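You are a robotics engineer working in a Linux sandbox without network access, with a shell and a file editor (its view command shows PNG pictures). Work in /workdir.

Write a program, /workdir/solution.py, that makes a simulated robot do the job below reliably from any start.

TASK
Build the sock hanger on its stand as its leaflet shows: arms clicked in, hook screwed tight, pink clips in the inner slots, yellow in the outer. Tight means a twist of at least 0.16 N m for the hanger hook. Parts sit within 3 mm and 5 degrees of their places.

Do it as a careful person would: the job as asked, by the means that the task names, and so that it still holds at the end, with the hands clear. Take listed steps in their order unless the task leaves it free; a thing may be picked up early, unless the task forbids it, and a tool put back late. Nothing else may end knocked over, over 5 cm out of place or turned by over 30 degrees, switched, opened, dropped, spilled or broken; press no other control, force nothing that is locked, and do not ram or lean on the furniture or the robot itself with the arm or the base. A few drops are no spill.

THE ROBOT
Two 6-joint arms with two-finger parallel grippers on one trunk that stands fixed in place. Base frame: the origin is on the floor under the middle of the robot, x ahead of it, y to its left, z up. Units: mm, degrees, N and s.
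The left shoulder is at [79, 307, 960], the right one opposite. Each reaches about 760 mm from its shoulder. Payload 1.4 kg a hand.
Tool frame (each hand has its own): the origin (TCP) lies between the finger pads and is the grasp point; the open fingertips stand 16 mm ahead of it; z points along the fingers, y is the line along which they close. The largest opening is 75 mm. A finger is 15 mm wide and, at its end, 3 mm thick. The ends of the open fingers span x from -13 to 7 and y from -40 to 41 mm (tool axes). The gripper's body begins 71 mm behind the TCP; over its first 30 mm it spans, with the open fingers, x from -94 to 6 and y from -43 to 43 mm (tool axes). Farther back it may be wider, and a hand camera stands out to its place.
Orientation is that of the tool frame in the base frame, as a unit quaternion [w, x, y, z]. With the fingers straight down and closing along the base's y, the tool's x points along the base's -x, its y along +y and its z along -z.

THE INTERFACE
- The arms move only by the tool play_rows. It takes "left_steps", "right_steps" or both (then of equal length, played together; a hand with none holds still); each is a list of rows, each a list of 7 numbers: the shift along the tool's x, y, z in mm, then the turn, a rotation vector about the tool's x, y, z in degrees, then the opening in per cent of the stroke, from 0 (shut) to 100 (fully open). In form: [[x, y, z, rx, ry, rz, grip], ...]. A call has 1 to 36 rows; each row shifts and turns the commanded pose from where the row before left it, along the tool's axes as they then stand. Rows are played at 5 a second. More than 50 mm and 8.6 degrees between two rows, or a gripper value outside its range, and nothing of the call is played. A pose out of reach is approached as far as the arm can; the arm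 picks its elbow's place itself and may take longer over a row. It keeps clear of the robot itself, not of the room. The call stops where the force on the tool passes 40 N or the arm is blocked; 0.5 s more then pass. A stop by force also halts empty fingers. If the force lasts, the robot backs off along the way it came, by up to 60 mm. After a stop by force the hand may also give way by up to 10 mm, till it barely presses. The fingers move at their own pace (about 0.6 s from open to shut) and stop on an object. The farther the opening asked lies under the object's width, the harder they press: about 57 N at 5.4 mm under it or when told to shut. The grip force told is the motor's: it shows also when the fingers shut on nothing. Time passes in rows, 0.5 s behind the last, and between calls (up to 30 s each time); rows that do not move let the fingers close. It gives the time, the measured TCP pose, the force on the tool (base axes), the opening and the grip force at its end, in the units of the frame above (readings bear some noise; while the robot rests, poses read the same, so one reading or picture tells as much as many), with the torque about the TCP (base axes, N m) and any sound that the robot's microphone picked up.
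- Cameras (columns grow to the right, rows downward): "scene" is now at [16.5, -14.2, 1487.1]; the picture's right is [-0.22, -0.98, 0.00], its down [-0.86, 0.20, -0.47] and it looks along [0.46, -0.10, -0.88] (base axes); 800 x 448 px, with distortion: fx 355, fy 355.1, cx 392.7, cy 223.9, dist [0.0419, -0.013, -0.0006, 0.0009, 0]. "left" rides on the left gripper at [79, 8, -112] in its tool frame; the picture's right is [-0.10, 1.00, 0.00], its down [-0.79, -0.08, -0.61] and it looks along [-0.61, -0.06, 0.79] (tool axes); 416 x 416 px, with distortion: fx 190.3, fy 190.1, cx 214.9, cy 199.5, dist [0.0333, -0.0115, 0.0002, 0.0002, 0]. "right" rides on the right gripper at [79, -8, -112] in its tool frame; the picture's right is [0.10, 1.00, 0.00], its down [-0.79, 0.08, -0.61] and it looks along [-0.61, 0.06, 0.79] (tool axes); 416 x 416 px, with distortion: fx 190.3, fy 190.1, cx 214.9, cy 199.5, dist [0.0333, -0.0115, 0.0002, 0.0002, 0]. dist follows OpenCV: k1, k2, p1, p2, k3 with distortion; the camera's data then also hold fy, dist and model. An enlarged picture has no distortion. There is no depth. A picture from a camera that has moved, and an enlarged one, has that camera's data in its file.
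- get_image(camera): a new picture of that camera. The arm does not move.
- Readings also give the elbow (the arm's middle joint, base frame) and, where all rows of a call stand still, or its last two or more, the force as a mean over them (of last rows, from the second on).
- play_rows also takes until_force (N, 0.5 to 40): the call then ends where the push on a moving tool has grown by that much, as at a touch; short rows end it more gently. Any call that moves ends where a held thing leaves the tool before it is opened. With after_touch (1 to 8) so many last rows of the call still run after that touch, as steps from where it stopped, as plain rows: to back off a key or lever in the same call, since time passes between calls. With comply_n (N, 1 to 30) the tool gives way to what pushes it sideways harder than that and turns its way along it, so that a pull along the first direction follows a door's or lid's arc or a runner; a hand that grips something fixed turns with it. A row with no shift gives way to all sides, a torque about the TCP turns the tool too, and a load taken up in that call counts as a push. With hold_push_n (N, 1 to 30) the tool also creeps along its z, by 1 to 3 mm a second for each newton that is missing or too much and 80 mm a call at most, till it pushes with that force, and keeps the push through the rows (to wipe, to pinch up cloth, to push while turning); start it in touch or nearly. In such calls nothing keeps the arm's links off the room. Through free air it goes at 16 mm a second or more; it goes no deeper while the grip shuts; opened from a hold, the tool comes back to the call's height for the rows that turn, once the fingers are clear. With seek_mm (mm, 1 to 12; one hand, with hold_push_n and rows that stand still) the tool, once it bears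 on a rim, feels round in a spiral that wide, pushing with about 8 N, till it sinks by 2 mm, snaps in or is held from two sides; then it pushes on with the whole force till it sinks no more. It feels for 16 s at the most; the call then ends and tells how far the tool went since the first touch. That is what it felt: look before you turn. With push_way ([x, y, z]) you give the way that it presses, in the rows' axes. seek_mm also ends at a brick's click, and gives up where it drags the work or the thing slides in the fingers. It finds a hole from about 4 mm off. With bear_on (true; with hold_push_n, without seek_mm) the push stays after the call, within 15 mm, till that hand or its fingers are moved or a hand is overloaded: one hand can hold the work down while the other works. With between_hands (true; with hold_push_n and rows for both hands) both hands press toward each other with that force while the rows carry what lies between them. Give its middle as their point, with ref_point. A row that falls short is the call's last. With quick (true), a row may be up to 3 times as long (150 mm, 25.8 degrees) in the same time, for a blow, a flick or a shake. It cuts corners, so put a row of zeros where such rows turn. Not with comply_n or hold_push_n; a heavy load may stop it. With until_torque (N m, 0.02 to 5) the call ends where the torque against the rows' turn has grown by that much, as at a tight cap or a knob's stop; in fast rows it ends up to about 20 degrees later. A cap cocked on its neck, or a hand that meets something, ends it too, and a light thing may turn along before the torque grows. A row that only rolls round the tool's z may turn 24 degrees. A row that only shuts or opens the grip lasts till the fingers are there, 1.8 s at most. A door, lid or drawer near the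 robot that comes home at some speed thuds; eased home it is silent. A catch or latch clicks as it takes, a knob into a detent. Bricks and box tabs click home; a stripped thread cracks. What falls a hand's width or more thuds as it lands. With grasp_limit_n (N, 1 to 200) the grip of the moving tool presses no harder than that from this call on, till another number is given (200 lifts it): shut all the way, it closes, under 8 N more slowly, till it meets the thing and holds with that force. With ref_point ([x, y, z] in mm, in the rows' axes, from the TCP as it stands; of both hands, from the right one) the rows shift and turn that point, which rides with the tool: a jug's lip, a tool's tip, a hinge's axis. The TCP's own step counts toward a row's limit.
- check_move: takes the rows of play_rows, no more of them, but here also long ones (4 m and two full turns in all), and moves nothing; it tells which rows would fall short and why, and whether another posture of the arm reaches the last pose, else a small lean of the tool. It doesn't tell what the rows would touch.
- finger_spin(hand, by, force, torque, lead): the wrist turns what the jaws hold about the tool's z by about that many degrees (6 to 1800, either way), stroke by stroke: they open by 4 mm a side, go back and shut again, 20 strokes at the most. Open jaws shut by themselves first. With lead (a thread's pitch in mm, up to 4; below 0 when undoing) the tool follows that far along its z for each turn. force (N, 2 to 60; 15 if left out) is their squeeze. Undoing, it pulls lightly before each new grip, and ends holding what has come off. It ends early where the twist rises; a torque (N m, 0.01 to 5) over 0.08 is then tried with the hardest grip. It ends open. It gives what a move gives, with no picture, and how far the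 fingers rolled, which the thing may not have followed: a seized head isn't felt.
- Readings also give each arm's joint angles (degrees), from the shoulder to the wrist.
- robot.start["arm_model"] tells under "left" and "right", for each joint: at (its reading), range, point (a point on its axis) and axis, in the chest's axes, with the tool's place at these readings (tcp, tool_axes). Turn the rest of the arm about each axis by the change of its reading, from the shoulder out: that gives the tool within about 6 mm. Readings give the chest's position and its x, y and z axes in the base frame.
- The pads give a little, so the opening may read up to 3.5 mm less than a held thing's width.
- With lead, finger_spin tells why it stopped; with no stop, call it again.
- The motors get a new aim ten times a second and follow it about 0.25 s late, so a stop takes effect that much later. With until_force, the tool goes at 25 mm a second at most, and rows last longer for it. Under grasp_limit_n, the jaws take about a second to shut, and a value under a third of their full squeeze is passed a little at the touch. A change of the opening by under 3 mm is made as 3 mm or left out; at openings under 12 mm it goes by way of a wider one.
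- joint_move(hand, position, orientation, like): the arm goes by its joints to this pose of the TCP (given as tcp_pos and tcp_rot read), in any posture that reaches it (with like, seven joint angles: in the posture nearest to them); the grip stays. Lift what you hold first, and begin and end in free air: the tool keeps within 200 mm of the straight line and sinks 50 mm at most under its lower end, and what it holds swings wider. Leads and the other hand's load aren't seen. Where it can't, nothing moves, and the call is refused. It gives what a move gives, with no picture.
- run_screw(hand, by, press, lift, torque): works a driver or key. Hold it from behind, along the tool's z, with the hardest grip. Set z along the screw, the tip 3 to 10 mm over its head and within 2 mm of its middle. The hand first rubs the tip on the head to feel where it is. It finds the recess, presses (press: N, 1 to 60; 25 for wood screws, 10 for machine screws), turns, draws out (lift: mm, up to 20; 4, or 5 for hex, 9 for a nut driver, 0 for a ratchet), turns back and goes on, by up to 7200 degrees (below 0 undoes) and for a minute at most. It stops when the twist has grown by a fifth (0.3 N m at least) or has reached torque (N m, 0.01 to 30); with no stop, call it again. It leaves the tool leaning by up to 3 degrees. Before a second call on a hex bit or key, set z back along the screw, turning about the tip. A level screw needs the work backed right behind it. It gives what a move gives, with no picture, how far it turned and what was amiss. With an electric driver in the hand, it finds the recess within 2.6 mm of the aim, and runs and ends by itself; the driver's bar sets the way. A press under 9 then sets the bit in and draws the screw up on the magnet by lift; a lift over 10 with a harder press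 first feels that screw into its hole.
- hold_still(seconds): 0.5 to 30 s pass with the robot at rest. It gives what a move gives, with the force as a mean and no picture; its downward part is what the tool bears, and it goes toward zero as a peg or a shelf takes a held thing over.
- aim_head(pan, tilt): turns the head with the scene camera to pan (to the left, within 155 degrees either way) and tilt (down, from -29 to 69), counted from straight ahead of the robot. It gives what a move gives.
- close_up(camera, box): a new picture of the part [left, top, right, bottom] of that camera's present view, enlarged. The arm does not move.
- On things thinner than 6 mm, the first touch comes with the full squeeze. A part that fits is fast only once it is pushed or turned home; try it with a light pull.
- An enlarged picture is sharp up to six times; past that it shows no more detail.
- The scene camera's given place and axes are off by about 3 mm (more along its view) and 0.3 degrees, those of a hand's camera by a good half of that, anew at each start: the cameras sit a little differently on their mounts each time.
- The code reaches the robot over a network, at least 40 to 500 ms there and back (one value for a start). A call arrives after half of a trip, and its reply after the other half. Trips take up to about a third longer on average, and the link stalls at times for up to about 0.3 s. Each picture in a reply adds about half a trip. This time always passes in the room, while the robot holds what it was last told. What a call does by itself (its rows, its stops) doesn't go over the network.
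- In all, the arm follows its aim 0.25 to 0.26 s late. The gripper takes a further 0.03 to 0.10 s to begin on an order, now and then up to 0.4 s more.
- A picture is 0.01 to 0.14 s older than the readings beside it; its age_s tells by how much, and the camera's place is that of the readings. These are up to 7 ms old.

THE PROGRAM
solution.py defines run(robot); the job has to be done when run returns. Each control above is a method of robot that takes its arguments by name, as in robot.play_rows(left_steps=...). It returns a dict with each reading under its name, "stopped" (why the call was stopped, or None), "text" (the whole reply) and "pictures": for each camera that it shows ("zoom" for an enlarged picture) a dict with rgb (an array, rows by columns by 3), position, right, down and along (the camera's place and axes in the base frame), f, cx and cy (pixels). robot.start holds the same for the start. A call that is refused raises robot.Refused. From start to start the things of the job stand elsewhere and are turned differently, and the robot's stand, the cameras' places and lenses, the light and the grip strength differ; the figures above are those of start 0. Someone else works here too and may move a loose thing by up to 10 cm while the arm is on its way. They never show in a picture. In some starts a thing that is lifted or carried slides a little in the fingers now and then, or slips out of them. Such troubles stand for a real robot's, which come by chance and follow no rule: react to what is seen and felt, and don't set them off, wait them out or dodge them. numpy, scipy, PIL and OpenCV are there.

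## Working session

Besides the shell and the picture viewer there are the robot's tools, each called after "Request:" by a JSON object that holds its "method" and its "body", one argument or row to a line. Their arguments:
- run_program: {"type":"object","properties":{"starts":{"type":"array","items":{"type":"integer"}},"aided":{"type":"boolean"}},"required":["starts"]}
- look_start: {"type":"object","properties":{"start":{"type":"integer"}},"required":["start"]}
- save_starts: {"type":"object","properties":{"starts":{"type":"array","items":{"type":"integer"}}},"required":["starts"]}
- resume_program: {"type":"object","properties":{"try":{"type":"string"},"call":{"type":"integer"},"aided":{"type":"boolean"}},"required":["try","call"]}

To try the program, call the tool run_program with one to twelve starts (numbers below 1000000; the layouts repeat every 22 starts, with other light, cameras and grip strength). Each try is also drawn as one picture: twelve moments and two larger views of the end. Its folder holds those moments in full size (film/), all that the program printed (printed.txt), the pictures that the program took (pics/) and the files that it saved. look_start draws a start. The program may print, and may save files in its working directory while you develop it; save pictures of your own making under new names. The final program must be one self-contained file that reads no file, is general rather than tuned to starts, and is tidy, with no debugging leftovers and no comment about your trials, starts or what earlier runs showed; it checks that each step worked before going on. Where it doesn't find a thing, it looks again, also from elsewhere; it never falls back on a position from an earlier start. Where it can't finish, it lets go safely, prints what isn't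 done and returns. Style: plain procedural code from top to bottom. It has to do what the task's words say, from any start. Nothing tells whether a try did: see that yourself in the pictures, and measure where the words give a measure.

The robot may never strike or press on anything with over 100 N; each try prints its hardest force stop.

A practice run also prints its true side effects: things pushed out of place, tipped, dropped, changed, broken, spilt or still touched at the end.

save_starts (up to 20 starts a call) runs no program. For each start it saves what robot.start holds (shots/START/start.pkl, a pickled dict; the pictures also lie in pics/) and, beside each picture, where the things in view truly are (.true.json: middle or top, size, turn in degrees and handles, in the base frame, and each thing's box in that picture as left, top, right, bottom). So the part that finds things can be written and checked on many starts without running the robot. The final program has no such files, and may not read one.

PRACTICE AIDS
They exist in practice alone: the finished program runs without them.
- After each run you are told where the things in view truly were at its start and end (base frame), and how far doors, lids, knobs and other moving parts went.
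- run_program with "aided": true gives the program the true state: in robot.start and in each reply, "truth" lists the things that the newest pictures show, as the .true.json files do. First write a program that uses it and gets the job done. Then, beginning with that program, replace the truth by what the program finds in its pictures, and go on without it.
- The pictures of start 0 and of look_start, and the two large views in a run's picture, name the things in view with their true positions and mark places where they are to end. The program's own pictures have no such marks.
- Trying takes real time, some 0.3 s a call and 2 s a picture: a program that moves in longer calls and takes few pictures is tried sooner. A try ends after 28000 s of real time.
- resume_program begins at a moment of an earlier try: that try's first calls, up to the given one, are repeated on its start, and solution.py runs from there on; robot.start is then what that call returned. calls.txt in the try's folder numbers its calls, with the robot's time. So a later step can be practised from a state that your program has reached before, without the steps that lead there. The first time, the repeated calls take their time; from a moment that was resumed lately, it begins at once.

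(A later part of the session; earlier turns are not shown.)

```bash
cd /workdir; cat src/30_fit.py src/40_move.py
```

```text
# ---------------------------------------------------------------- fitting shapes to pictures
# "view" is a shape's frame in the camera's frame; "cover" lists solids, in the camera's frame, that may hide it.

def hidden(points, eye, solids, margin):
    hit = np.zeros(len(points), bool)
    ways = eye - points
    for planes in solids:
        depth, rate = points @ planes[:, :3].T + planes[:, 3] - margin, ways @ planes[:, :3].T
        cross = -depth / np.where(rate == 0, 1e-9, rate)
        hit |= np.where(rate < 0, cross, 0).max(1).clip(0) < np.where(rate >= 0, cross, 1).min(1).clip(None, 1)
    return hit


def in_sight(picture, shape, view, cover=(), border=4):
    """The edge points that should show: their rows, spots and normals in the picture."""
    edges = shape[0]
    eye = inv(view)[:3, 3]
    ways = eye - edges[:, :3]
    ways /= np.linalg.norm(ways, axis=1)[:, None]
    a, b = (ways * edges[:, 6:9]).sum(1), (ways * edges[:, 9:12]).sum(1)
    points = apply(view, edges[:, :3])
    rows = np.flatnonzero(((a * b < 0) | ((edges[:, 12] == 0) & (np.minimum(a, b) > 0.15))) & (points[:, 2] > 20))
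    spots = pixels(picture, points[rows])
    rows = rows[((spots > border) & (spots < np.array(picture["rgb"].shape[1::-1]) - border)).all(1)]
    rows = rows[~hidden(edges[rows, :3], eye, shape[1], -0.15)]
    rows = rows[~hidden(points[rows], np.zeros(3), cover, 1.0)]
    spots = pixels(picture, points[rows])
    along = pixels(picture, apply(view, edges[rows, :3] + 0.3 * edges[rows, 3:6])) - spots
    length = np.linalg.norm(along, axis=1)
    plain = length * points[rows, 2] > 0.06 * picture["f"]
    return rows[plain], spots[plain], (along[plain] / length[plain, None])[:, ::-1] * (-1, 1)


def toned(picture):
    """The picture smoothed, with its dark parts lifted."""
    if "toned" not in picture:
        picture["toned"] = 14 * np.sqrt(cv2.GaussianBlur(picture["rgb"].astype(np.float32), (0, 0), 0.8) + 20)
    return picture["toned"]


def nearest_edges(picture, spots, normals, span):
    """How far along its normal each spot is from an edge of the picture, and that edge's weight."""
    steps = np.arange(-span - 1, span + 1.01, 0.5)
    profile = 0
    for side in (-1.5, 0, 1.5):
        grid = ((spots + side * normals[:, ::-1] * (1, -1))[:, None] + steps[None, :, None] * normals[:, None]).astype(np.float32)
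        profile = profile + cv2.remap(toned(picture), grid[..., 0], grid[..., 1], cv2.INTER_LINEAR, borderMode=cv2.BORDER_REPLICATE) / 3
    slope, steps = np.linalg.norm(profile[:, 2:] - profile[:, :-2], axis=2), steps[1:-1]
    peaks = (slope[:, 1:-1] >= slope[:, :-2]) & (slope[:, 1:-1] > slope[:, 2:])
    merit = peaks * np.minimum(slope[:, 1:-1], 18) * np.exp(-(steps[1:-1] / span) ** 2)
    i, j = np.arange(len(spots)), merit.argmax(1) + 1
    a, b, c = slope[i, j - 1], slope[i, j], slope[i, j + 1]
    offsets = steps[j] + np.clip(0.25 * (a - c) / np.minimum(a - 2 * b + c, -1e-6), -0.5, 0.5)
    return offsets, np.clip((b - 2) / 8, 0, 1) * (merit.max(1) > 0)


def refine(picture, shape, view, cover=(), give=(10, 10, 10, 6, 6, 6), spans=(8, 6, 4, 3, 2, 2)):
    """Pulls a shape onto the picture's edges; give is how far (mm, degrees) it may be from view.

    Returns the new view, the share of its edges found, their count and the fit's information matrix."""
    step, stiffness = np.zeros(6), np.diag(1 / np.array(give, float) ** 2)
    for span in spans:
        now = nudged(view, step)
        rows, spots, normals = in_sight(picture, shape, now, cover)
        if len(rows) < 12:
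            return dict(view=view, share=0.0, count=0, info=np.zeros((6, 6)))
        offsets, weights = nearest_edges(picture, spots, normals, span)
        points = shape[0][rows, :3]
        slopes = np.array([((pixels(picture, apply(nudged(view, step + d), points)) - spots) * normals).sum(1) / 0.01
                           for d in np.eye(6) * 0.01]).T
        change, scale = np.zeros(6), max(0.5, span / 4)
        for k in range(8):
            trust = 0.3 * weights / (1 + ((slopes @ change - offsets) / (scale * (3 if k < 2 else 1))) ** 2)
            info = slopes.T @ (slopes * trust[:, None])
            change = np.linalg.solve(info + stiffness, slopes.T @ (trust * offsets) - stiffness @ step)
        step = step + change
    share = float(np.mean((abs(slopes @ change - offsets) < 1.2) & (weights > 0.15)))
    return dict(view=nudged(view, step), share=share, count=len(rows), info=info)


def edge_maps(picture, shrink):
    """For eight directions, how plainly the shrunk picture has an edge across each."""
    key = ("maps", shrink)
    if key not in picture:
        small = cv2.resize(toned(picture), None, fx=1 / shrink, fy=1 / shrink, interpolation=cv2.INTER_AREA)
        dx, dy = cv2.Sobel(small, cv2.CV_32F, 1, 0) / 4, cv2.Sobel(small, cv2.CV_32F, 0, 1) / 4
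        slope = np.array([np.linalg.norm(dx * np.cos(a) + dy * np.sin(a), axis=2) for a in np.arange(8) * np.pi / 8], np.float32)
        plain = np.clip((slope - 2 * np.roll(slope, 4, 0) - 2) / 25, 0, 1)
        picture[key] = np.array([cv2.GaussianBlur(m, (0, 0), 1.0) for m in plain - 0.5 * plain.mean(0)])
    return picture[key]


def slide(picture, shape, view, cover, reach, shrink):
    """The best of all sideways shifts of a view, up to reach pixels: its merit and the shifted view."""
    rows, spots, normals = in_sight(picture, shape, view, cover, -reach / 2)
    if len(rows) < 12:
        return -1.0, view
    pick = np.linspace(0, len(rows) - 1, min(len(rows), 240)).astype(int)
    n = int(reach / shrink) + 1
    maps = np.pad(edge_maps(picture, shrink), ((0, 0), (2 * n + 2,) * 2, (2 * n + 2,) * 2))
    cells = np.round((spots[pick] + 0.5) / shrink - 0.5).astype(int) + n + 2
    ways = np.round(np.arctan2(normals[pick, 1], normals[pick, 0]) * 8 / np.pi).astype(int) % 8
    merit = sum(maps[k, y:y + 2 * n + 1, x:x + 2 * n + 1] for k, (x, y) in zip(ways, cells)) / len(pick)
    shift = (np.array(np.unravel_index(merit.argmax(), merit.shape)[::-1]) - n) * shrink
    middle = apply(view, shape[0][rows, :3]).mean(0)
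    way = rays(picture, pixels(picture, middle) + shift)[0]
    return float(merit.max() * np.sqrt(len(rows))), pose(unit(way) * size(middle) - middle) @ view


def search(picture, shape, views, reach, cover=(), give=(10, 10, 10, 6, 6, 6), grain=1.2):
    """The best fit among several guessed views, each of which may be off sideways by reach (mm)."""
    scale = picture["f"] / apply(views[0], shape[0][:, :3].mean(0))[2]
    shrink = int(np.clip(round(grain * scale), 1, 8))
    tries = sorted((slide(picture, shape, v, cover, reach * scale, shrink) for v in views), key=lambda t: -t[0])
    spans = [s for s in (12, 8, 6, 4) if s <= 2 * shrink + 2] + [3, 3, 2, 2]
    fits = [refine(picture, shape, view, cover, give, spans) for _, view in tries[:2 + len(tries) // 8]]
    return max(fits, key=lambda fit: (fit["share"] - 0.3) * fit["count"])


# ---------------------------------------------------------------- where the hands truly are
# Each arm's errors: six joint offsets, the shoulder's shift (3) and lean (2), the camera's turn (3).

USUAL_ERRORS = np.array([0, 0, 0, 0, 0, 0, 2.1, 0, -2.2, 0, -1.0, 0, 0, 0])
ERROR_SPREAD = np.array([1, 0.6, 0.7, 2.5, 1.5, 2.5, 8, 5, 3, 0.15, 0.3, 0.15, 0.15, 0.15])
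DEAD_BAND = np.array([0.05, 0.22, 0.1, 0.2, 0.23, 0.25])

now = {}


class Trouble(Exception):
    """A step that did not work out."""


def footing(hand, errors):
    return pose(shoulder(hand) + errors[6:9], (*errors[9:11], 0)) @ pose(-shoulder(hand))


def shifted(hand, tool, change, bend=0):
    """A tool's pose after a small change of the joints' angles, to which their sag is added so many times."""
    q = joints_for(hand, tool)
    return links(hand, q + change + bend * sag(hand, q))[-1] @ inv(links(hand, q)[-1]) @ tool


def true_pose(hand, reading, errors=None):
    errors = now["errors"][hand] if errors is None else errors
    return footing(hand, errors) @ shifted(hand, reading, errors[:6], 1)


def reading_for(hand, tool):
    """What the motors will read when the tool is truly at this pose."""
    errors = now["errors"][hand]
    return shifted(hand, inv(footing(hand, errors)) @ tool, -errors[:6], -1)


def reserve(hand, tool):
    """Degrees left to a joint's limit or mm to the trunk, for one pose or many; below zero it is out of reach."""
    errors = now["errors"][hand]
    q = joints_for(hand, inv(footing(hand, errors)) @ tool) - errors[:6]
    ahead = (tool[..., 0, :] @ np.array([(-44, 0, -166, 1), (-44, 0, -100, 1), (79, 0, -112, 1)]).T - (240, 246, 188)).min(-1)
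    return np.minimum(np.minimum(q - JOINT_LOW, JOINT_HIGH - q).min(-1), ahead)


def where(hand):
    return true_pose(hand, read_pose(now["reply"], hand))


def mount(hand, errors=None):
    """The hand's camera in its tool's frame."""
    return now["mount"][hand] @ pose(turn=(now["errors"][hand] if errors is None else errors)[11:14])


def learn_from(hand, fit):
    """Adds a sight of the hub to what is known of an arm's errors."""
    noise = np.linalg.inv(fit["info"] + 1e-6 * np.eye(6)) + np.diag([0.6, 0.6, 0.4, 0.07, 0.07, 0.12]) ** 2
    sights = now["sights"][hand]
    sights.append((read_pose(now["reply"], hand), fit["view"], now["hub"], np.linalg.cholesky(np.linalg.inv(noise)).T))

    def misses(errors):
        return np.concatenate([weigh @ between(view, inv(true_pose(hand, reading, errors) @ mount(hand, errors)) @ hub)
                               for reading, view, hub, weigh in sights])

    errors = now["errors"][hand]
    slopes = np.array([(misses(errors + d) - misses(errors)) / 0.01 for d in np.eye(14) * 0.01]).T
    for _ in range(4):
        miss = misses(errors)
        trust = np.repeat(1 / (1 + (miss.reshape(-1, 6) ** 2).sum(1) / 25), 6) if len(sights) > 3 else np.ones(len(miss))
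        errors = errors - np.linalg.solve(slopes.T @ (slopes * trust[:, None]) + np.diag(ERROR_SPREAD ** -2.0),
                                          slopes.T @ (trust * miss) + (errors - USUAL_ERRORS) / ERROR_SPREAD ** 2)
    now["errors"][hand] = errors


# ---------------------------------------------------------------- moving

def opening(hand):
    return now["reply"][hand + "_opening"]


def force(hand):
    return np.array(now["reply"][hand + "_wrist_force"], float)


def play(hand, steps, **options):
    """Plays steps (tool axes) and tells whether all of them were played."""
    rows = [[*map(float, step), float(np.clip(now["width"][hand] / 0.75, 0, 100))] for step in steps]
    for i in range(0, len(rows), 36):
        now["reply"] = now["robot"].play_rows(**{hand + "_steps": rows[i:i + 36]}, **options)
        if "left the tool" in str(now["reply"]["stopped"]):
            now["holding"] = None
            raise Trouble("a part slipped out of the %s hand" % hand)
        if now["reply"]["stopped"] or "out of reach" in now["reply"]["text"]:
            return False
    return True


def steps_along(start, poses, pace, turn):
    steps = []
    for end in poses:
        whole = between(start, end)
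        count = max(1, int(np.ceil(max(size(whole[:3]) / pace, size(whole[3:]) / turn))))
        frames = [nudged(start, whole * i / count) for i in range(count + 1)]
        steps += [between(a, b) for a, b in zip(frames, frames[1:])]
        start = end
    return steps


def move(hand, *poses, pace=40, turn=8, rest=1, **options):
    """Takes the tool through true poses and tells whether it got there. The command leads each joint by its friction."""
    aims = [read_pose(now["reply"], hand)] + [reading_for(hand, p) for p in poses]
    q = joints_for(hand, np.array(aims))
    lead = np.clip(3 * (q[-1] - q[-2]), -DEAD_BAND, DEAD_BAND)
    start, aims[-1] = shifted(hand, aims[0], now["slack"][hand]), shifted(hand, aims[-1], lead)
    done = play(hand, steps_along(start, aims[1:], pace, turn) + [np.zeros(6)] * rest, **options)
    lag = q[-1] - joints_for(hand, read_pose(now["reply"], hand))
    now["slack"][hand] = (lead + 0.5 * lag * (abs(lag).max() < 2.5)) * done
    return done or not now["reply"]["stopped"] and abs(between(where(hand), poses[-1])).max() < 4


def wind(hand, angle, **options):
    """Swings the tool clockwise about the hub's axis, in steps that do not strain against what it holds."""
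    start, axis, count = where(hand), now["hub"][:3, 3], int(abs(angle) / 6) + 1
    aims = [reading_for(hand, swung(start, axis, angle * i / count)) for i in range(count + 1)]
    now["slack"][hand] = np.zeros(6)
    return play(hand, steps_along(aims[0], aims[1:], 40, 8) + [np.zeros(6)], **options)


def settle(hand, target, within=0.6):
    """In free air: works off what the soft joints leave between the tool and its target, and grows less exacting with each try."""
    for tries in range(7):
        off = max(map(size, between(where(hand), target).reshape(2, 3)))
        if off < within + tries ** 2 / 16 or off > 4.5 and tries > 2:
            break
        move(hand, target, pace=20)


def set_width(hand, width, rest=4, **options):
    now["width"][hand] = width
    play(hand, [np.zeros(6)] * rest, **options)


# ---------------------------------------------------------------- looking

def close_up(camera, points, margin=6):
    """An enlarged picture that holds points given in the camera's frame."""
    lens = now["lens"][camera]
    frame = np.array(lens["rgb"].shape[1::-1], float)
    spots = pixels(lens, points[points[:, 2] > 20]).clip(0, frame)
    box = frame * np.clip(np.max((np.ptp(spots, axis=0) + 2 * margin) / frame), 1 / 6, 1)
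    corner = np.clip((spots.min(0) + spots.max(0) - box) / 2, 0, frame - box)
    return now["robot"].close_up(camera=camera, box=[int(round(v)) for v in (*corner, *(corner + box))])["pictures"]["zoom"]


def eye_of(camera):
    return now["scene"] if camera == "scene" else where(camera) @ mount(camera)


def own_fingers(hand):
    return [solid(corners) @ mount(hand) for corners in hand_parts(opening(hand))[:3]]


def sight(camera, shape, guesses, reach, give, cover=(), focus=None):
    """Fits a shape near its guessed frames, off by up to reach (mm); cover lists solids in the base frame."""
    eye = eye_of(camera)
    views = [inv(eye) @ guess for guess in guesses]
    points = np.vstack([apply(view, shape[0][::5, :3] if focus is None else focus) for view in views])
    if np.median(points[:, 2]) < 40:
        return dict(frame=guesses[0], view=views[0], share=0.0, count=0, info=np.zeros((6, 6)))
    picture = close_up(camera, points, 3 + reach * now["lens"][camera]["f"] / np.median(points[:, 2]))
    cover = [part @ eye for part in cover] + (own_fingers(camera) if camera in HANDS else [])
    fit = search(picture, shape, views, reach, cover, give)
    return dict(fit, frame=eye @ fit["view"], picture=picture, cover=cover)
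```

```bash
cd /workdir; cat src/50_start.py src/55_world.py
```

```text
# ---------------------------------------------------------------- getting ready

HEAD_VIEWS = ((0, 55), (10, 52), (0, 55), (-10, 52), (0, 55), (0, 45))


def rest_pose(hand):
    return tool_pose((250, 480 * SIDE[hand], 1010), 10 * SIDE[hand], 10)


def overhead(picture, height, cell):
    """The scene picture redrawn as a plan of the level at this height; rows run along x."""
    x, y = np.meshgrid(np.arange(150, 850, cell), np.arange(-520, 520, cell), indexing="ij")
    spots = pixels(picture, apply(inv(picture["eye"]), np.c_[x.ravel(), y.ravel(), np.full(x.size, height)]))
    spots = spots.reshape(*x.shape, 2).astype(np.float32)
    return cv2.remap(picture["rgb"], spots[..., 0], spots[..., 1], cv2.INTER_LINEAR), np.dstack([x, y])


def turn_head():
    """Turns the head to the next of its views of the table, and takes a picture."""
    pan, tilt = HEAD_VIEWS[now["views"] % len(HEAD_VIEWS)]
    now["reply"], now["views"] = now["robot"].aim_head(pan=pan, tilt=tilt), now["views"] + 1
    picture = now["robot"].get_image(camera="scene")["pictures"]["scene"]
    now["scene"] = camera_pose(picture)
    return dict(picture, eye=now["scene"])


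def lost(what):
    """The trouble that something is not seen; the next look for it is from elsewhere."""
    turn_head()
    return Trouble("%s is not seen" % what)


def find_hub(picture):
    """The hub's frame, if the scene picture shows it."""
    plan, places = overhead(picture, HUB_TOP, 2.0)
    x, y = np.meshgrid(np.arange(-22, 23) * 2.0, np.arange(-22, 23) * 2.0, indexing="ij")
    scores = []
    for yaw in range(0, 60, 10):
        angle, radius = np.radians(wrap(np.degrees(np.arctan2(y, x)) - yaw, 60)), np.hypot(x, y)
        face = (radius < 38) & ~((abs(radius * np.cos(angle) - 24) < 9.3) & (abs(radius * np.sin(angle)) < 6.4))
        scores.append(cv2.matchTemplate(plan.min(2).astype(np.float32), cv2.GaussianBlur(face.astype(np.float32), (0, 0), 1),
                                        cv2.TM_CCOEFF_NORMED))
    scores, shape = np.array(scores), joined(HUB, STAND)
    for _ in range(4):
        k, i, j = np.unravel_index(scores.argmax(), scores.shape)
        scores[:, max(0, i - 15):i + 15, max(0, j - 15):j + 15] = -1
        view = inv(now["scene"]) @ spin(10 * k, (*places[i + 22, j + 22], HUB_TOP))
        fit = search(close_up("scene", apply(view, shape[0][:, :3])), shape, [view, view @ spin(5), view @ spin(-5)], 10,
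                     give=(10, 10, 0.01, 0.01, 0.01, 6))
        hub = now["scene"] @ fit["view"]
        if fit["share"] > 0.55:
            way = hub[:3, 3] - now["scene"][:3, 3]
            return spin(bearing(hub[:3, 0]), hub[:3, 3] + way * (HUB_TOP - hub[2, 3]) / way[2])


def find_mount(hand):
    """Finds where the hand's camera sits from its picture of the open fingertips against the wall."""
    given = now["mount"][hand]
    for heading, tilt in ((0, 55), (-25, 62), (-10, 30)):
        move(hand, tool_pose((330, 480 * SIDE[hand], 1030), heading * SIDE[hand], tilt), rest=2)
        shape = fingertip_shape(opening(hand))
        picture = close_up(hand, apply(inv(given), shape[0][:, :3]), 12)
        fit = search(picture, shape, [pose((0, 0, d)) @ inv(given) for d in (-6, -3, 0, 3, 6)], 6,
                     give=(4, 4, 4, 0.05, 0.05, 0.05), grain=0.6)
        if fit["share"] > 0.8:
            now["mount"][hand] = pose(inv(fit["view"])[:3, 3], given[:3, :3])
            return


def sight_hub(hand, reach, shape, cover=()):
    """Fits the hub in the hand's camera, where it may be off by reach (mm)."""
    view = inv(eye_of(hand)) @ now["hub"]
    picture = close_up(hand, apply(view, shape[0][:, :3]), 4 + reach * now["lens"][hand]["f"] / view[2, 3])
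    give = np.array([1, 1, 1, 0.4, 0.4, 0.4]) * min(reach, 10)
    return search(picture, shape, [view], reach, own_fingers(hand) + list(cover), give)


def learn_arm(hand):
    """Views the hub from several postures to learn how the arm truly stands."""
    hub, shape = now["hub"][:3, 3], joined(HUB, STAND)
    outward = bearing(hub - shoulder(hand))
    for around, back, height, swing, tilt in ((0, 130, 130, 0, 20), (0, 70, 90, 25, 30), (25, 150, 90, 45, 0), (50, 100, 110, -10, 10),
                                              (-20, 90, 90, -20, 45), (-25, 160, 80, -45, -5), (-50, 110, 110, 5, 20)):
        way = outward + around
        target = tool_pose(hub + rot((0, 0, way)) @ (-back, 0, height), way + swing, tilt)
        while reserve(hand, target) < 8:
            target = pose(rot((0, 0, outward)) @ (-10, 0, 0)) @ target
        move(hand, target, rest=2)
        for reach in ((45, 4) if len(now["sights"][hand]) < 1 else (15,) if len(now["sights"][hand]) < 3 else (8,)):
            fit = sight_hub(hand, reach, shape)
            if fit["share"] > 0.65:
                learn_from(hand, fit)
    move(hand, rest_pose(hand))
    if len(now["sights"][hand]) < 4:
        raise Trouble("the %s hand's camera does not make out the hub" % hand)


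def get_ready():
    """Finds the hub, and by it how the hands and their cameras truly stand."""
    for hand in HANDS:
        find_mount(hand)
        move(hand, rest_pose(hand))
    for _ in HEAD_VIEWS:
        picture = now["overview"] = turn_head()
        now["hub"] = find_hub(picture)
        if now["hub"] is not None:
            break
    else:
        raise Trouble("the hub is not seen")
    u, v = spots_of(picture, now["hub"][:3, 3])[0]
    now["white"] = np.percentile(picture["rgb"][v - 10:v + 11, u - 10:u + 11], 85, axis=(0, 1))
    for hand in HANDS:
        learn_arm(hand)


# ---------------------------------------------------------------- what stands where
# A thing or a stop is a dict: kind, frame and site ("table", "hole", "pocket", "stud" or "slot").
# On the hanger it also has a name, and local: its frame in the hub's frame.

SLOT_RADIUS, PLAY = dict(pink=76, yellow=125), 5.7
CELL, CORNER, MARGINS = 2.0, np.array([-100.0, -760.0]), (2, 6, 12, 20)


def among(thing, things):
    return any(thing is other for other in things)


def hanger():
    return now["hub"] @ spin(now["twist"])


def on_hanger(kind, k, yaw=0):
    """The k-th place for a kind of part, with the part turned there by yaw."""
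    site, place = dict(arm=("pocket", (0, 0, 0)), hook=("stud", (0, 0, 17.3))).get(kind) or ("slot", (SLOT_RADIUS[kind], 0, 9))
    local = spin(60 * k) @ spin(yaw, place)
    return dict(kind=kind, site=site, name=(kind, k), local=local, frame=hanger() @ local)


def vacant(kind):
    """The numbers of the places for a kind of part in which nothing is known to be."""
    taken = list(now["built"]) + [thing.get("name") for thing in now["things"]]
    return [k for k in range(COUNTS[kind]) if (kind, k) not in taken]


def slot_way(stop):
    """The direction in which a slot is open."""
    return (hanger() @ spin(60 * stop["name"][1]))[:3, :3] @ (0, -1, 0)


def perches(frame, stop):
    """A clip's frame, and as it may hang with its head on the ramps at the slot's mouth."""
    return [pose(frame[:3, 3], rot(np.cross(slot_way(stop), UP) * tilt) @ frame[:3, :3]) for tilt in (0, 8, 16, -8)]


def frame_of(thing):
    return hanger() @ thing["local"] if "local" in thing else thing["frame"]


def points_of(thing):
    return apply(frame_of(thing), KIT[thing["kind"]]["bulk"])


def hung():
    return [thing for thing in now["things"] if "local" in thing] + list(now["built"].values())


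def hanger_points():
    return np.vstack([apply(hanger(), HUB_POINTS)] + [points_of(thing) for thing in hung()])


def reliefs(*without, more=(), under=False):
    """Maps of how high things stand, with every thing widened by each of the margins; with under, the hanger is left out."""
    things = [dict(kind="block", frame=now["block"]), *now["things"], *now["built"].values(), *more]
    points = np.vstack([now["clutter"], apply(hanger(), HUB_POINTS[HUB_POINTS[:, 2] < (-30 if under else 30)])]
                       + [points_of(thing) for thing in things if not among(thing, without) and not (under and "local" in thing)])
    points = points[np.argsort(points[:, 2])]
    relief = np.full((560, 760), TABLE, np.float32)
    relief[cells(points)] = points[:, 2].clip(TABLE)
    relief[:105, 200:560] = 1400
    return np.array([cv2.dilate(relief, disc(int(margin / CELL))) for margin in MARGINS])


def cells(points):
    index = ((points[..., :2] - CORNER) / CELL).astype(int)
    return index[..., 0].clip(0, 559), index[..., 1].clip(0, 759)


@functools.lru_cache(None)
def hand_points(width):
    """Points on the hand's skin, those of the fingertips first, and how many these are."""
    parts = hand_parts(width)
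    tips = np.vstack([skin(corners[:8], 4.5) for corners in parts[:2]])
    others = np.vstack([skin(corners, gap) for corners, gap in zip(parts, (11, 11, 14, 28, 11, 14))])
    return np.vstack([tips, others[others[:, 2] < -11]]).astype(np.float32), len(tips)


def room(hand, tools, width, maps, load=()):
    """For each pose: 0 if the hand or its load touches something, up to 3 if all is well clear."""
    points, tips = hand_points(round(width))
    points = np.vstack([points, np.reshape(load, (-1, 3))]).astype(np.float32)
    points = points @ tools[:, :3, :3].transpose(0, 2, 1).astype(np.float32) + tools[:, None, :3, 3].astype(np.float32)
    q = np.radians(joints_for(hand, tools))
    swing, pitch = -SIDE[hand] * q[:, 0], q[:, 1:4].sum(1) - np.pi
    ahead = np.c_[np.cos(swing) * np.cos(pitch), np.sin(swing) * np.cos(pitch), -np.sin(pitch)]
    wrist = (tools @ inv(FLANGE))[:, :3, 3]
    points = np.concatenate([points, np.stack([wrist + ahead * d - 35 * UP for d in (40, 70, 100)], 1)], 1)
    where_, height = cells(points), points[..., 2]
    gaps = [height - relief[where_] for relief in maps]
    above_table = height[:, tips:].min(1) - TABLE
    return np.sum([(gaps[k][:, :tips].min(1) > -2.5) & (gaps[k + 1][:, tips:].min(1) > MARGINS[k + 1] - 3)
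                   & (above_table > 5) for k in range(3)], axis=0)


def effort(hand, tools, width, maps, lift=20, side=None):
    """How awkward each pose is, with the way there from above and from the side; infinite where it cannot be had.

    Poses count as awkward where the hand's camera has no clear view, and near one that has failed."""
    ways = [tools] if side is None else [tools, pose(side) @ tools]
    spare = np.min([reserve(hand, way) for way in ways + [raised(ways[-1], lift)]], axis=0)
    rows, cost = np.flatnonzero(spare > 3), np.full(len(tools), np.inf)
    if len(rows):
        space = np.min([room(hand, way[rows], width, maps) for way in ways], axis=0)
        line = np.moveaxis(tools[rows, :3] @ np.linspace((79, 0, -112, 1), (16, 0, -13, 1), 14).T, 1, 2)
        blind = (line[..., 2] < maps[1][cells(line)] + 8).any(1)
        cost[rows] = (np.maximum(0, 25 - spare[rows]) / 11) ** 2 + np.array([np.inf, 4, 1, 0])[space] + 2 * blind
    for tool in (tool for other, tool in now["shunned"] if other == hand):
        cost += 6 * (np.linalg.norm(tools[:, :3, 3] - tool[:3, 3], axis=1) < 15) * ((tools[:, :3, :3] * tool[:3, :3]).sum((1, 2)) > 2.9)
    return cost


def easiest(tools, width, maps, extra=0):
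    """The hand and the index of the least awkward of some poses."""
    cost = np.array([effort(hand, tools, width, maps) + extra for hand in HANDS])
    if cost.min() == np.inf:
        raise Trouble("no hand has room there")
    return HANDS[cost.min(1).argmin()], cost.min(0).argmin()


def from_hub(points):
    return np.linalg.norm(points[..., :2] - now["hub"][:2, 3], axis=-1)


def on_ground(points):
    """Which points are over the part of the table that belongs to the kit."""
    x, y, _ = apply(inv(now["table"]), points).T
    return (x > -300) & (x < 200) & (y > -290) & (y < 380)


def built_shape():
    """The hub with the roots of its arms, in the hub's frame."""
    root = ARM[0][ARM[0][:, 0] < 62], ARM[1]
    return joined(HUB, *[placed(root, spin(60 * k)) for kind, k in now["built"] if kind == "arm"])


def around(camera, frame, *without):
    """The solids of what may hide a frame from a camera: hub, block and the parts near the line of sight."""
    start = frame[:3, 3]
    line = start + unit(eye_of(camera)[:3, 3] - start) * np.arange(0, 160, 25)[:, None]
    near = [thing for thing in now["things"] + list(now["built"].values()) if not among(thing, without)
            and np.linalg.norm(points_of(thing)[::9, None] - line, axis=2).min() < 45]
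    shapes = [placed(KIT[thing["kind"]]["shape"], frame_of(thing)) for thing in near]
    return joined(placed(BLOCK, now["block"]), placed(HUB, hanger()), *shapes)[1]
```

```bash
cd /workdir; cat src/60_survey.py
```

```text
# ---------------------------------------------------------------- finding the things on the table

def panorama(camera):
    """One sharp picture, put together from nine enlarged ones and toned like the first overview of the table."""
    plain = dict(now["robot"].get_image(camera=camera)["pictures"][camera], eye=eye_of(camera))
    zoom, lower = (4, 40) if camera == "scene" else (3, -1)
    frame = np.array(plain["rgb"].shape[1::-1])
    middle, half = frame // 2 + (0, lower), frame // (2 * zoom)
    width, height = zoom * (6 * half - 28)
    whole = dict(f=zoom * plain["f"], cx=width / 2 + zoom * (plain["cx"] - middle[0]), cy=height / 2 + zoom * (plain["cy"] - middle[1]),
                 rgb=np.zeros((height, width, 3), np.uint8), eye=plain["eye"], camera=camera)
    spots = (np.indices((20, 10)).T.reshape(-1, 2) + 0.5) * frame / (20, 10)
    ground = on_level(plain, spots / (1, 1 + (camera in HANDS)), TABLE)
    ground = ground[np.argsort(from_hub(ground))[:80]]
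    tone = np.median(shades_at(now["overview"], spots_of(now["overview"], ground)) / shades_at(plain, spots_of(plain, ground)), 0)
    for place in itertools.product((-1, 0, 1), repeat=2):
        centre = middle + place * (2 * half - 8)
        tile = now["robot"].close_up(camera=camera, box=[*map(int, centre - half), *map(int, centre + half)])["pictures"]["zoom"]
        gain = np.median(shades_at(plain, spots_of(plain, apply(plain["eye"], 99 * rays(tile, spots)))) / shades_at(tile, spots.astype(int)), 0)
        k = whole["f"] / tile["f"]
        fit_in = np.array([[k, 0, whole["cx"] - k * tile["cx"]], [0, k, whole["cy"] - k * tile["cy"]]])
        cv2.warpAffine((tile["rgb"] * gain * tone).clip(0, 255).astype(np.uint8), fit_in, (int(width), int(height)), whole["rgb"],
                       borderMode=cv2.BORDER_TRANSPARENT)
    return whole


def ramp(value, low, high):
    return np.clip((value - low) / (high - low), 0, 1)


def tints(rgb):
    """For each colour of the kit, how plainly each pixel has it."""
    hue, rich, bright = cv2.split(cv2.cvtColor((rgb / now["white"]).astype(np.float32), cv2.COLOR_RGB2HSV))
    plain = ramp(rich * bright, 0.07, 0.14) * ramp(rich, 0.25, 0.4)
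    return dict(arm=plain * ramp(abs(hue - 186), 30, 18), pink=plain * ramp(abs(hue - 332), 28, 18),
                yellow=plain * ramp(abs(hue - 50), 13, 9), wood=plain * ramp(abs(hue - 25), 20, 14),
                hook=ramp(bright, 0.45, 0.65) * ramp(rich, 0.3, 0.2))


def shrunk(picture, times):
    return dict(picture, f=picture["f"] / times, cx=(picture["cx"] + 0.5) / times - 0.5, cy=(picture["cy"] + 0.5) / times - 0.5,
                rgb=cv2.resize(picture["rgb"], None, fx=1 / times, fy=1 / times, interpolation=cv2.INTER_AREA))


def cropped(picture, points, margin):
    spots = spots_of(picture, points)
    (u0, v0), (u1, v1) = np.maximum(spots.min(0) - margin, 0), spots.max(0) + margin
    return dict(f=picture["f"], cx=picture["cx"] - u0, cy=picture["cy"] - v0, rgb=picture["rgb"][v0:v1, u0:u1])


def stamp(picture, points, grow=0):
    """Marks where points of the base frame show in a picture."""
    mark = np.zeros(picture["rgb"].shape[:2], np.float32)
    mark[tuple(spots_of(picture, points).T[::-1])] = 1
    return cv2.dilate(mark, np.ones((2 * grow + 1,) * 2))


def ground_of(picture):
    """For each pixel, its place on the table's level."""
    height, width = picture["rgb"].shape[:2]
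    return on_level(picture, np.indices((width, height)).T.reshape(-1, 2), TABLE).reshape(height, width, 3)


def disc(radius):
    return cv2.getStructuringElement(cv2.MORPH_ELLIPSE, (2 * radius + 1,) * 2)


def best_matches(small, tint, spot, bulk, rests, reach, step):
    """Lays a thing's outline, at each rest and turn, over the colour near a spot; the best come first."""
    matches, to_camera, tint, near = [], inv(small["eye"]), np.pad(tint, 300), disc(reach)
    for k, rest in enumerate(rests):
        points = apply(rest, bulk)
        level = TABLE + points[:, 2].mean()
        here = on_level(small, [spot], level)[0]
        for yaw in range(0, 360, step):
            ground = spin(yaw, (*here[:2], TABLE))
            spots = np.round(pixels(small, apply(to_camera @ ground, points)) - spot).clip(-200, 200).astype(int)
            corner = spots.min(0) - 4
            inside = np.zeros(np.ptp(spots, axis=0)[::-1] + 9, np.float32)
            inside[spots[:, 1] - corner[1], spots[:, 0] - corner[0]] = 1
            rim = cv2.dilate(inside, np.ones((7, 7))) - inside
            u, v = spot + corner - reach + 300
            merit = near * cv2.matchTemplate(tint[v:v + len(rim) + 2 * reach, u:u + len(rim.T) + 2 * reach],
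                                             inside / inside.sum() - rim / rim.sum(), cv2.TM_CCORR)
            there = on_level(small, [spot - reach + np.unravel_index(merit.argmax(), merit.shape)[::-1]], level)[0]
            matches.append((merit.max(), k, pose(there - here) @ ground))
    return sorted(matches, key=lambda match: -match[0])


def standing_out(tint, blur):
    return cv2.GaussianBlur(tint, (0, 0), blur) - 1.3 * cv2.GaussianBlur(tint, (0, 0), 3 * blur)


def best_fit(picture, kind, rests, matches, step):
    """Tries the good matches, one for each rest and rough turn, on the sharp picture's edges."""
    tried, best, eye, flat = [], (0, 0.0, None), picture["eye"], rests is KIT[kind]["rests"]
    shifts = range(-48, 49, 8) if kind == "block" else (0,)
    for merit, k, ground in matches:
        yaw = bearing(ground[:3, 0])
        if merit > max(0.25, matches[0][0] - 0.15) and all(k != j or abs(wrap(yaw - other)) > 2.5 * step for j, other in tried):
            tried.append((k, yaw))
            shape = placed(KIT[kind]["shape"], rests[k])
            cover = [part @ eye for part in around(picture["camera"], ground)] if kind != "block" else []
            views = [inv(eye) @ ground @ spin(step * d, (0, y, 0)) for d in (0, -0.4, 0.4) for y in shifts]
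            fit = search(cropped(picture, apply(ground, shape[0][:, :3]), 30 + 2 * max(shifts)), shape, views, 4, cover,
                         (5, 5, 0.01, 0.7, 0.7, 5) if flat else (6, 6, 6, 8, 8, 5))
            share = fit["share"] * min(1, fit["count"] / 110)
            best = max(best, (share + 0.3 * merit, share, eye @ fit["view"] @ rests[k]), key=lambda entry: entry[0])
            if len(tried) > (9 if flat else 45) or best[1] < 0.35 and len(tried) > (3 if flat else 9):
                break
    return best[1:]


def find_lying(picture, small, tint, area, kind, rests, tries):
    """Yields the frames of things of a kind that lie in an area, wherever its colour stands out."""
    bulk = KIT[kind]["bulk"]
    blur, reach, step = dict(arm=(4, 32, 8), hook=(5, 14, 15), block=(16, 70, 4)).get(kind, (3, 22, 10))
    seeds = standing_out(tint, blur) * area
    while tries and seeds.max() > 0.12:
        seed = np.array(np.unravel_index(seeds.argmax(), seeds.shape)[::-1])
        _, k, ground = best_matches(small, tint, seed, bulk, KIT[kind]["rests"][:2], reach, step)[0]
        spot = spots_of(small, apply(ground @ KIT[kind]["rests"][k], KIT[kind]["middle"]))[0]
        share, frame = best_fit(picture, kind, rests, best_matches(small, tint, spot, bulk, rests, 12, step), step)
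        print("   lying", picture["camera"], kind, seed, round(float(seeds.max()), 2), round(share, 2), *[] if frame is None else (frame[:3, 3].round(), frame[2, :3]))  #dbg
        if share > (0.66 if kind == "block" else 0.6) and not (picture["camera"] == "scene" and missed(frame)):
            yield frame
            tint = tint * (1 - stamp(small, apply(frame, bulk), 2))
            seeds = np.minimum(seeds, standing_out(tint, blur))
        else:
            tries -= 1
            cv2.circle(seeds, tuple(map(int, seed)), reach // 2 + 6, 0, -1)


def missed(frame):
    """Whether a hand has twice found nothing where the scene camera shows a part."""
    return sum(size(frame[:3, 3] - place) < 8 for place in now["missed"]) > 1


def unfound(kind):
    return COUNTS[kind] - sum(thing["kind"] == kind for thing in now["things"] + list(now["built"].values()))


def known_in(small):
    """Marks the hanger and the parts that have been found."""
    return stamp(small, np.vstack([hanger_points()] + [points_of(thing) for thing in now["things"]]), 2)


def find_parts(picture, small, area, fallen):
    """Seeks in a picture the parts that are still unfound, lying flat or fallen anyhow."""
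    tint = tints(small["rgb"])
    for kind in COUNTS:
        rests, tries = (FALLEN[kind], 2) if fallen else (KIT[kind]["rests"], 15)
        for frame in itertools.islice(find_lying(picture, small, tint[kind] * (1 - known_in(small)), area, kind, rests, tries), unfound(kind)):
            now["things"].append(dict(kind=kind, frame=frame, site="table", fallen=fallen))


def find_standing(small, tint, block, unseen):
    """Which clips stand in which holes of the block: the choice that best explains the colours."""
    bulk = KIT["pink"]["bulk"]
    frames = sorted((block @ hole for hole in HOLES), key=lambda f: -size(f[:3, 3] - now["scene"][:3, 3]))
    marks = np.array([stamp(small, apply(f, bulk[bulk[:, 2] > -50])) > 0 for f in frames])
    area = marks.any(0) & (unseen == 0)
    seen, marks = np.c_[tint["pink"][area], tint["yellow"][area]], marks[:, area]
    looks, kinds = {None: (0, 0), "pink": (1, 0), "yellow": (0, 1)}, [None] * len(frames)

    def misfit(choice):
        drawn = np.zeros_like(seen)
        for mark, kind in zip(marks, choice):
            drawn[mark & bool(kind)] = looks[kind]
        return ((drawn - seen) ** 2).sum()

    for i in list(range(len(frames)))[::-1] * 3:
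        kinds[i] = min(looks, key=lambda kind: misfit(kinds[:i] + [kind] + kinds[i + 1:]))
    return [dict(kind=kind, frame=frame, site="hole") for kind, frame in zip(kinds, frames) if kind and not missed(frame)]


def find_leaflet(small, large, places):
    """Where the leaflet shows, and its frame: it is the large white patch nearest to the hub."""
    away = np.linalg.norm(places - now["hub"][:3, 3], axis=2)
    labels = cv2.connectedComponents(large * (away < 450))[1]
    if not labels.any():
        raise lost("the leaflet")
    patch = labels == labels.flat[np.where(labels > 0, away, np.inf).argmin()]
    hull = cv2.convexHull(cv2.findNonZero(patch.astype(np.uint8)))[:, 0]
    corners = places[hull[:, 1], hull[:, 0]]
    runs = np.roll(corners, -1, 0) - corners
    i = np.argmax([np.cross(run, UP) @ unit(corner + run / 2 - now["hub"][:3, 3]) for corner, run in zip(corners, runs)])
    foot = spin(bearing(-runs[i]), corners[i] + runs[i] / 2)
    views = [inv(now["scene"]) @ foot @ spin(turn) @ pose((x, 0, 0)) for x in range(-105, 106, 15) for turn in (-4, -2, 0, 2, 4)]
    fit = search(small, LEAFLET, views, 8, give=(10, 10, 0.01, 0.01, 0.01, 3))
    print("   leaflet", round(fit["share"], 2), fit["count"], between(foot, now["scene"] @ fit["view"]))  #dbg
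    return cv2.fillConvexPoly(large * 0, hull, 1), now["scene"] @ fit["view"]


def other_leaflets(places):
    """The frames of leaflets that stand beside the kit's, from the places of their white."""
    x, y, _ = apply(inv(now["table"]), places).T
    sides = [(side, (x > 50) & (x < 260) & (side * y > 300)) for side in (1, -1)]
    return [now["table"] @ spin(-90, (x[near].min(), side * (abs(y[near]).min() + 205), TABLE - HUB_TOP))
            for side, near in sides if near.sum() > 200]


def scene_fit(picture, shape, frames, reach, cover, give):
    fit = search(cropped(picture, apply(frames[0], shape[0][:, :3]), 60), shape, [inv(now["scene"]) @ frame for frame in frames], reach,
                 [part @ now["scene"] for part in cover], give)
    return dict(fit, frame=now["scene"] @ fit["view"])


def check_hanger(picture):
    """Notes the hanger's twist, and forgets the parts that are no longer seen on it."""
    whole = joined(HUB, *[placed(ARM, thing["local"]) for thing in now["built"].values() if thing["kind"] == "arm"])
    hub = scene_fit(picture, whole, [now["hub"] @ spin(turn) for turn in np.arange(-9, 8, 1.5)], 2, (), (1, 1, 0.1, 0.5, 0.5, 2))
    if hub["share"] < 0.45:
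        raise lost("the hanger on its stand")
    now["twist"] = between(now["hub"], hub["frame"])[5]
    for thing in hung():
        frames = [frame_of(thing) @ spin(turn) for turn in (range(0, 360, 15) if thing["kind"] == "hook" else (0,))]
        seen = scene_fit(picture, KIT[thing["kind"]]["shape"], frames, 2, around("scene", frames[0], thing), (1.5, 1.5, 1, 1, 1, 3))
        print("   check", thing["name"], round(seen["share"], 2), seen["count"], between(frames[0], seen["frame"]))  #dbg
        if seen["share"] < (0.56 if thing["kind"] in SLOT_RADIUS else 0.4):
            now["built"].pop(thing["name"], None)
            now["things"] = [other for other in now["things"] if other is not thing]
        elif thing["kind"] == "hook":
            thing["local"] = thing["local"] @ spin(bearing((inv(frames[0]) @ seen["frame"])[:3, 0]))


def find_placed(picture):
    """Seeks the unfound parts in their places on the hanger, where they may have been left unfinished."""
    for stop in [on_hanger(kind, k) for kind in COUNTS for k in vacant(kind)]:
        kind = stop["kind"]
        if not unfound(kind) or kind in SLOT_RADIUS and ("arm", stop["name"][1]) not in now["built"]:
            continue
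        frames = [stop["frame"] @ spin(yaw) for yaw in range(0, dict(arm=1, hook=360).get(kind, 180), 20)]
        if kind in SLOT_RADIUS:
            frames = [perch for frame in frames for perch in perches(frame, stop)]
        seen = scene_fit(picture, KIT[kind]["shape"], frames, 7, around("scene", frames[0]), (3, 3, 3, 3, 3, 5))
        shades = shades_at(picture, spots_of(picture, apply(seen["frame"], KIT[kind]["spot"] + np.c_[circle(4, 8), np.zeros(8)])))
        print("   placed", stop["name"], round(seen["share"], 2), seen["count"], tints(shades[None])[kind].mean().round(2), between(frames[0], seen["frame"]))  #dbg
        if seen["share"] < 0.6 or tints(shades[None])[kind].mean() < 0.5:
            continue
        if kind in SLOT_RADIUS:
            now["things"].append(dict(stop, local=inv(hanger()) @ seen["frame"]))
        elif kind == "hook":
            now["built"][stop["name"]], now["tight"] = on_hanger(kind, 0, bearing((inv(hanger()) @ seen["frame"])[:3, 0])), 0
        else:
            now["built"][stop["name"]] = dict(stop, loose=1)


def look_again(suspects):
    """Seeks the unfound parts with the hands' cameras: at some suspect places first, then from all round the hanger."""
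    ring = [apply(now["table"], (x, y, TABLE - HUB_TOP)) for x, y in ((-110, 0), (-30, 130), (-30, -130), (-220, -140), (-220, 140), (0, 300))]
    ways = np.array([(heading, tilt, back) for heading in range(-120, 121, 15) for tilt in range(-15, 35, 15) for back in (130, 170)])
    for spot, aside in [(spot, aside) for spot in suspects for aside in (0, 70, -70)] + [(spot, 0) for spot in ring]:
        if not any(map(unfound, COUNTS)):
            break
        tools = np.array([tool_pose(spot, heading, tilt) @ pose((-12, 0, -back)) for heading, tilt, back in ways])
        inward = bearing(now["hub"][:3, 3] - spot) + aside
        try:
            hand, i = easiest(tools, 75, reliefs(), (wrap(ways[:, 0] - inward) / 40) ** 2 + ((ways[:, 1] - 10) / 25) ** 2 + ways[:, 2] / 40)
        except Trouble:
            continue
        approach(hand, tools[i], 75)
        picture = panorama(hand)
        small = shrunk(picture, 4)
        near = np.linalg.norm(ground_of(small) - picture["eye"][:3, 3], axis=2) < 480
        find_parts(picture, small, near * (1 - stamp(small, apply(now["leaflet"], LEAFLET_POINTS), 3)), True)


def survey():
    """Looks over the table anew: what is in its place, where the other parts are and what else is in the way."""
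    for hand in HANDS:
        park(hand)
    picture = panorama("scene")
    if now["built"]:
        check_hanger(picture)
    small = shrunk(picture, 3)
    tint, places, hanger = tints(small["rgb"]), ground_of(small), stamp(small, hanger_points(), 2)
    large = cv2.morphologyEx((tint["hook"] * (1 - hanger) > 0.5).astype(np.uint8), cv2.MORPH_CLOSE, disc(5))
    large = cv2.morphologyEx(large, cv2.MORPH_OPEN, disc(14))
    leaflet, now["leaflet"] = find_leaflet(small, large, places)
    now["table"] = max((now["hub"] @ spin(30 + 60 * k) for k in range(6)), key=lambda frame: frame[:3, 0] @ now["leaflet"][:3, 1])
    walls = [apply(easel, LEAFLET_POINTS) for easel in [now["leaflet"]] + other_leaflets(places[large > leaflet])]
    area = (from_hub(places) < 560) * (places[..., 0] > 130)
    filled = (tint["wood"] + tint["pink"] + tint["yellow"]) * (1 - hanger)
    block = next(find_lying(picture, small, filled, area, "block", KIT["block"]["rests"], 15), None)
    if block is None:
        raise lost("the block of clips")
    now["block"], area = block, area * (1 - leaflet)
    now["things"] = find_standing(small, tint, block, hanger) + [thing for thing in now["things"] if "local" in thing]
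    find_parts(picture, small, area, False)
    find_placed(picture)
    unknown = 1 - known_in(small)
    wood = tint["wood"] * unknown * (1 - stamp(small, apply(block, KIT["block"]["bulk"]), 3)) * area
    wood = on_level(small, np.argwhere(cv2.morphologyEx(wood, cv2.MORPH_OPEN, disc(1)) > 0.5)[:, ::-1], TABLE + 15)
    now["clutter"] = np.vstack([*walls, wood, wood[~on_ground(wood)] + 20 * UP])
    likely = area * (1 + on_ground(places.reshape(-1, 3)).reshape(area.shape))
    blots = [standing_out(tint[kind] * unknown, 4) * likely for kind in COUNTS if unfound(kind)]
    look_again([on_level(small, [np.unravel_index(blot.argmax(), blot.shape)[::-1]], TABLE + 20)[0] for blot in blots])
```

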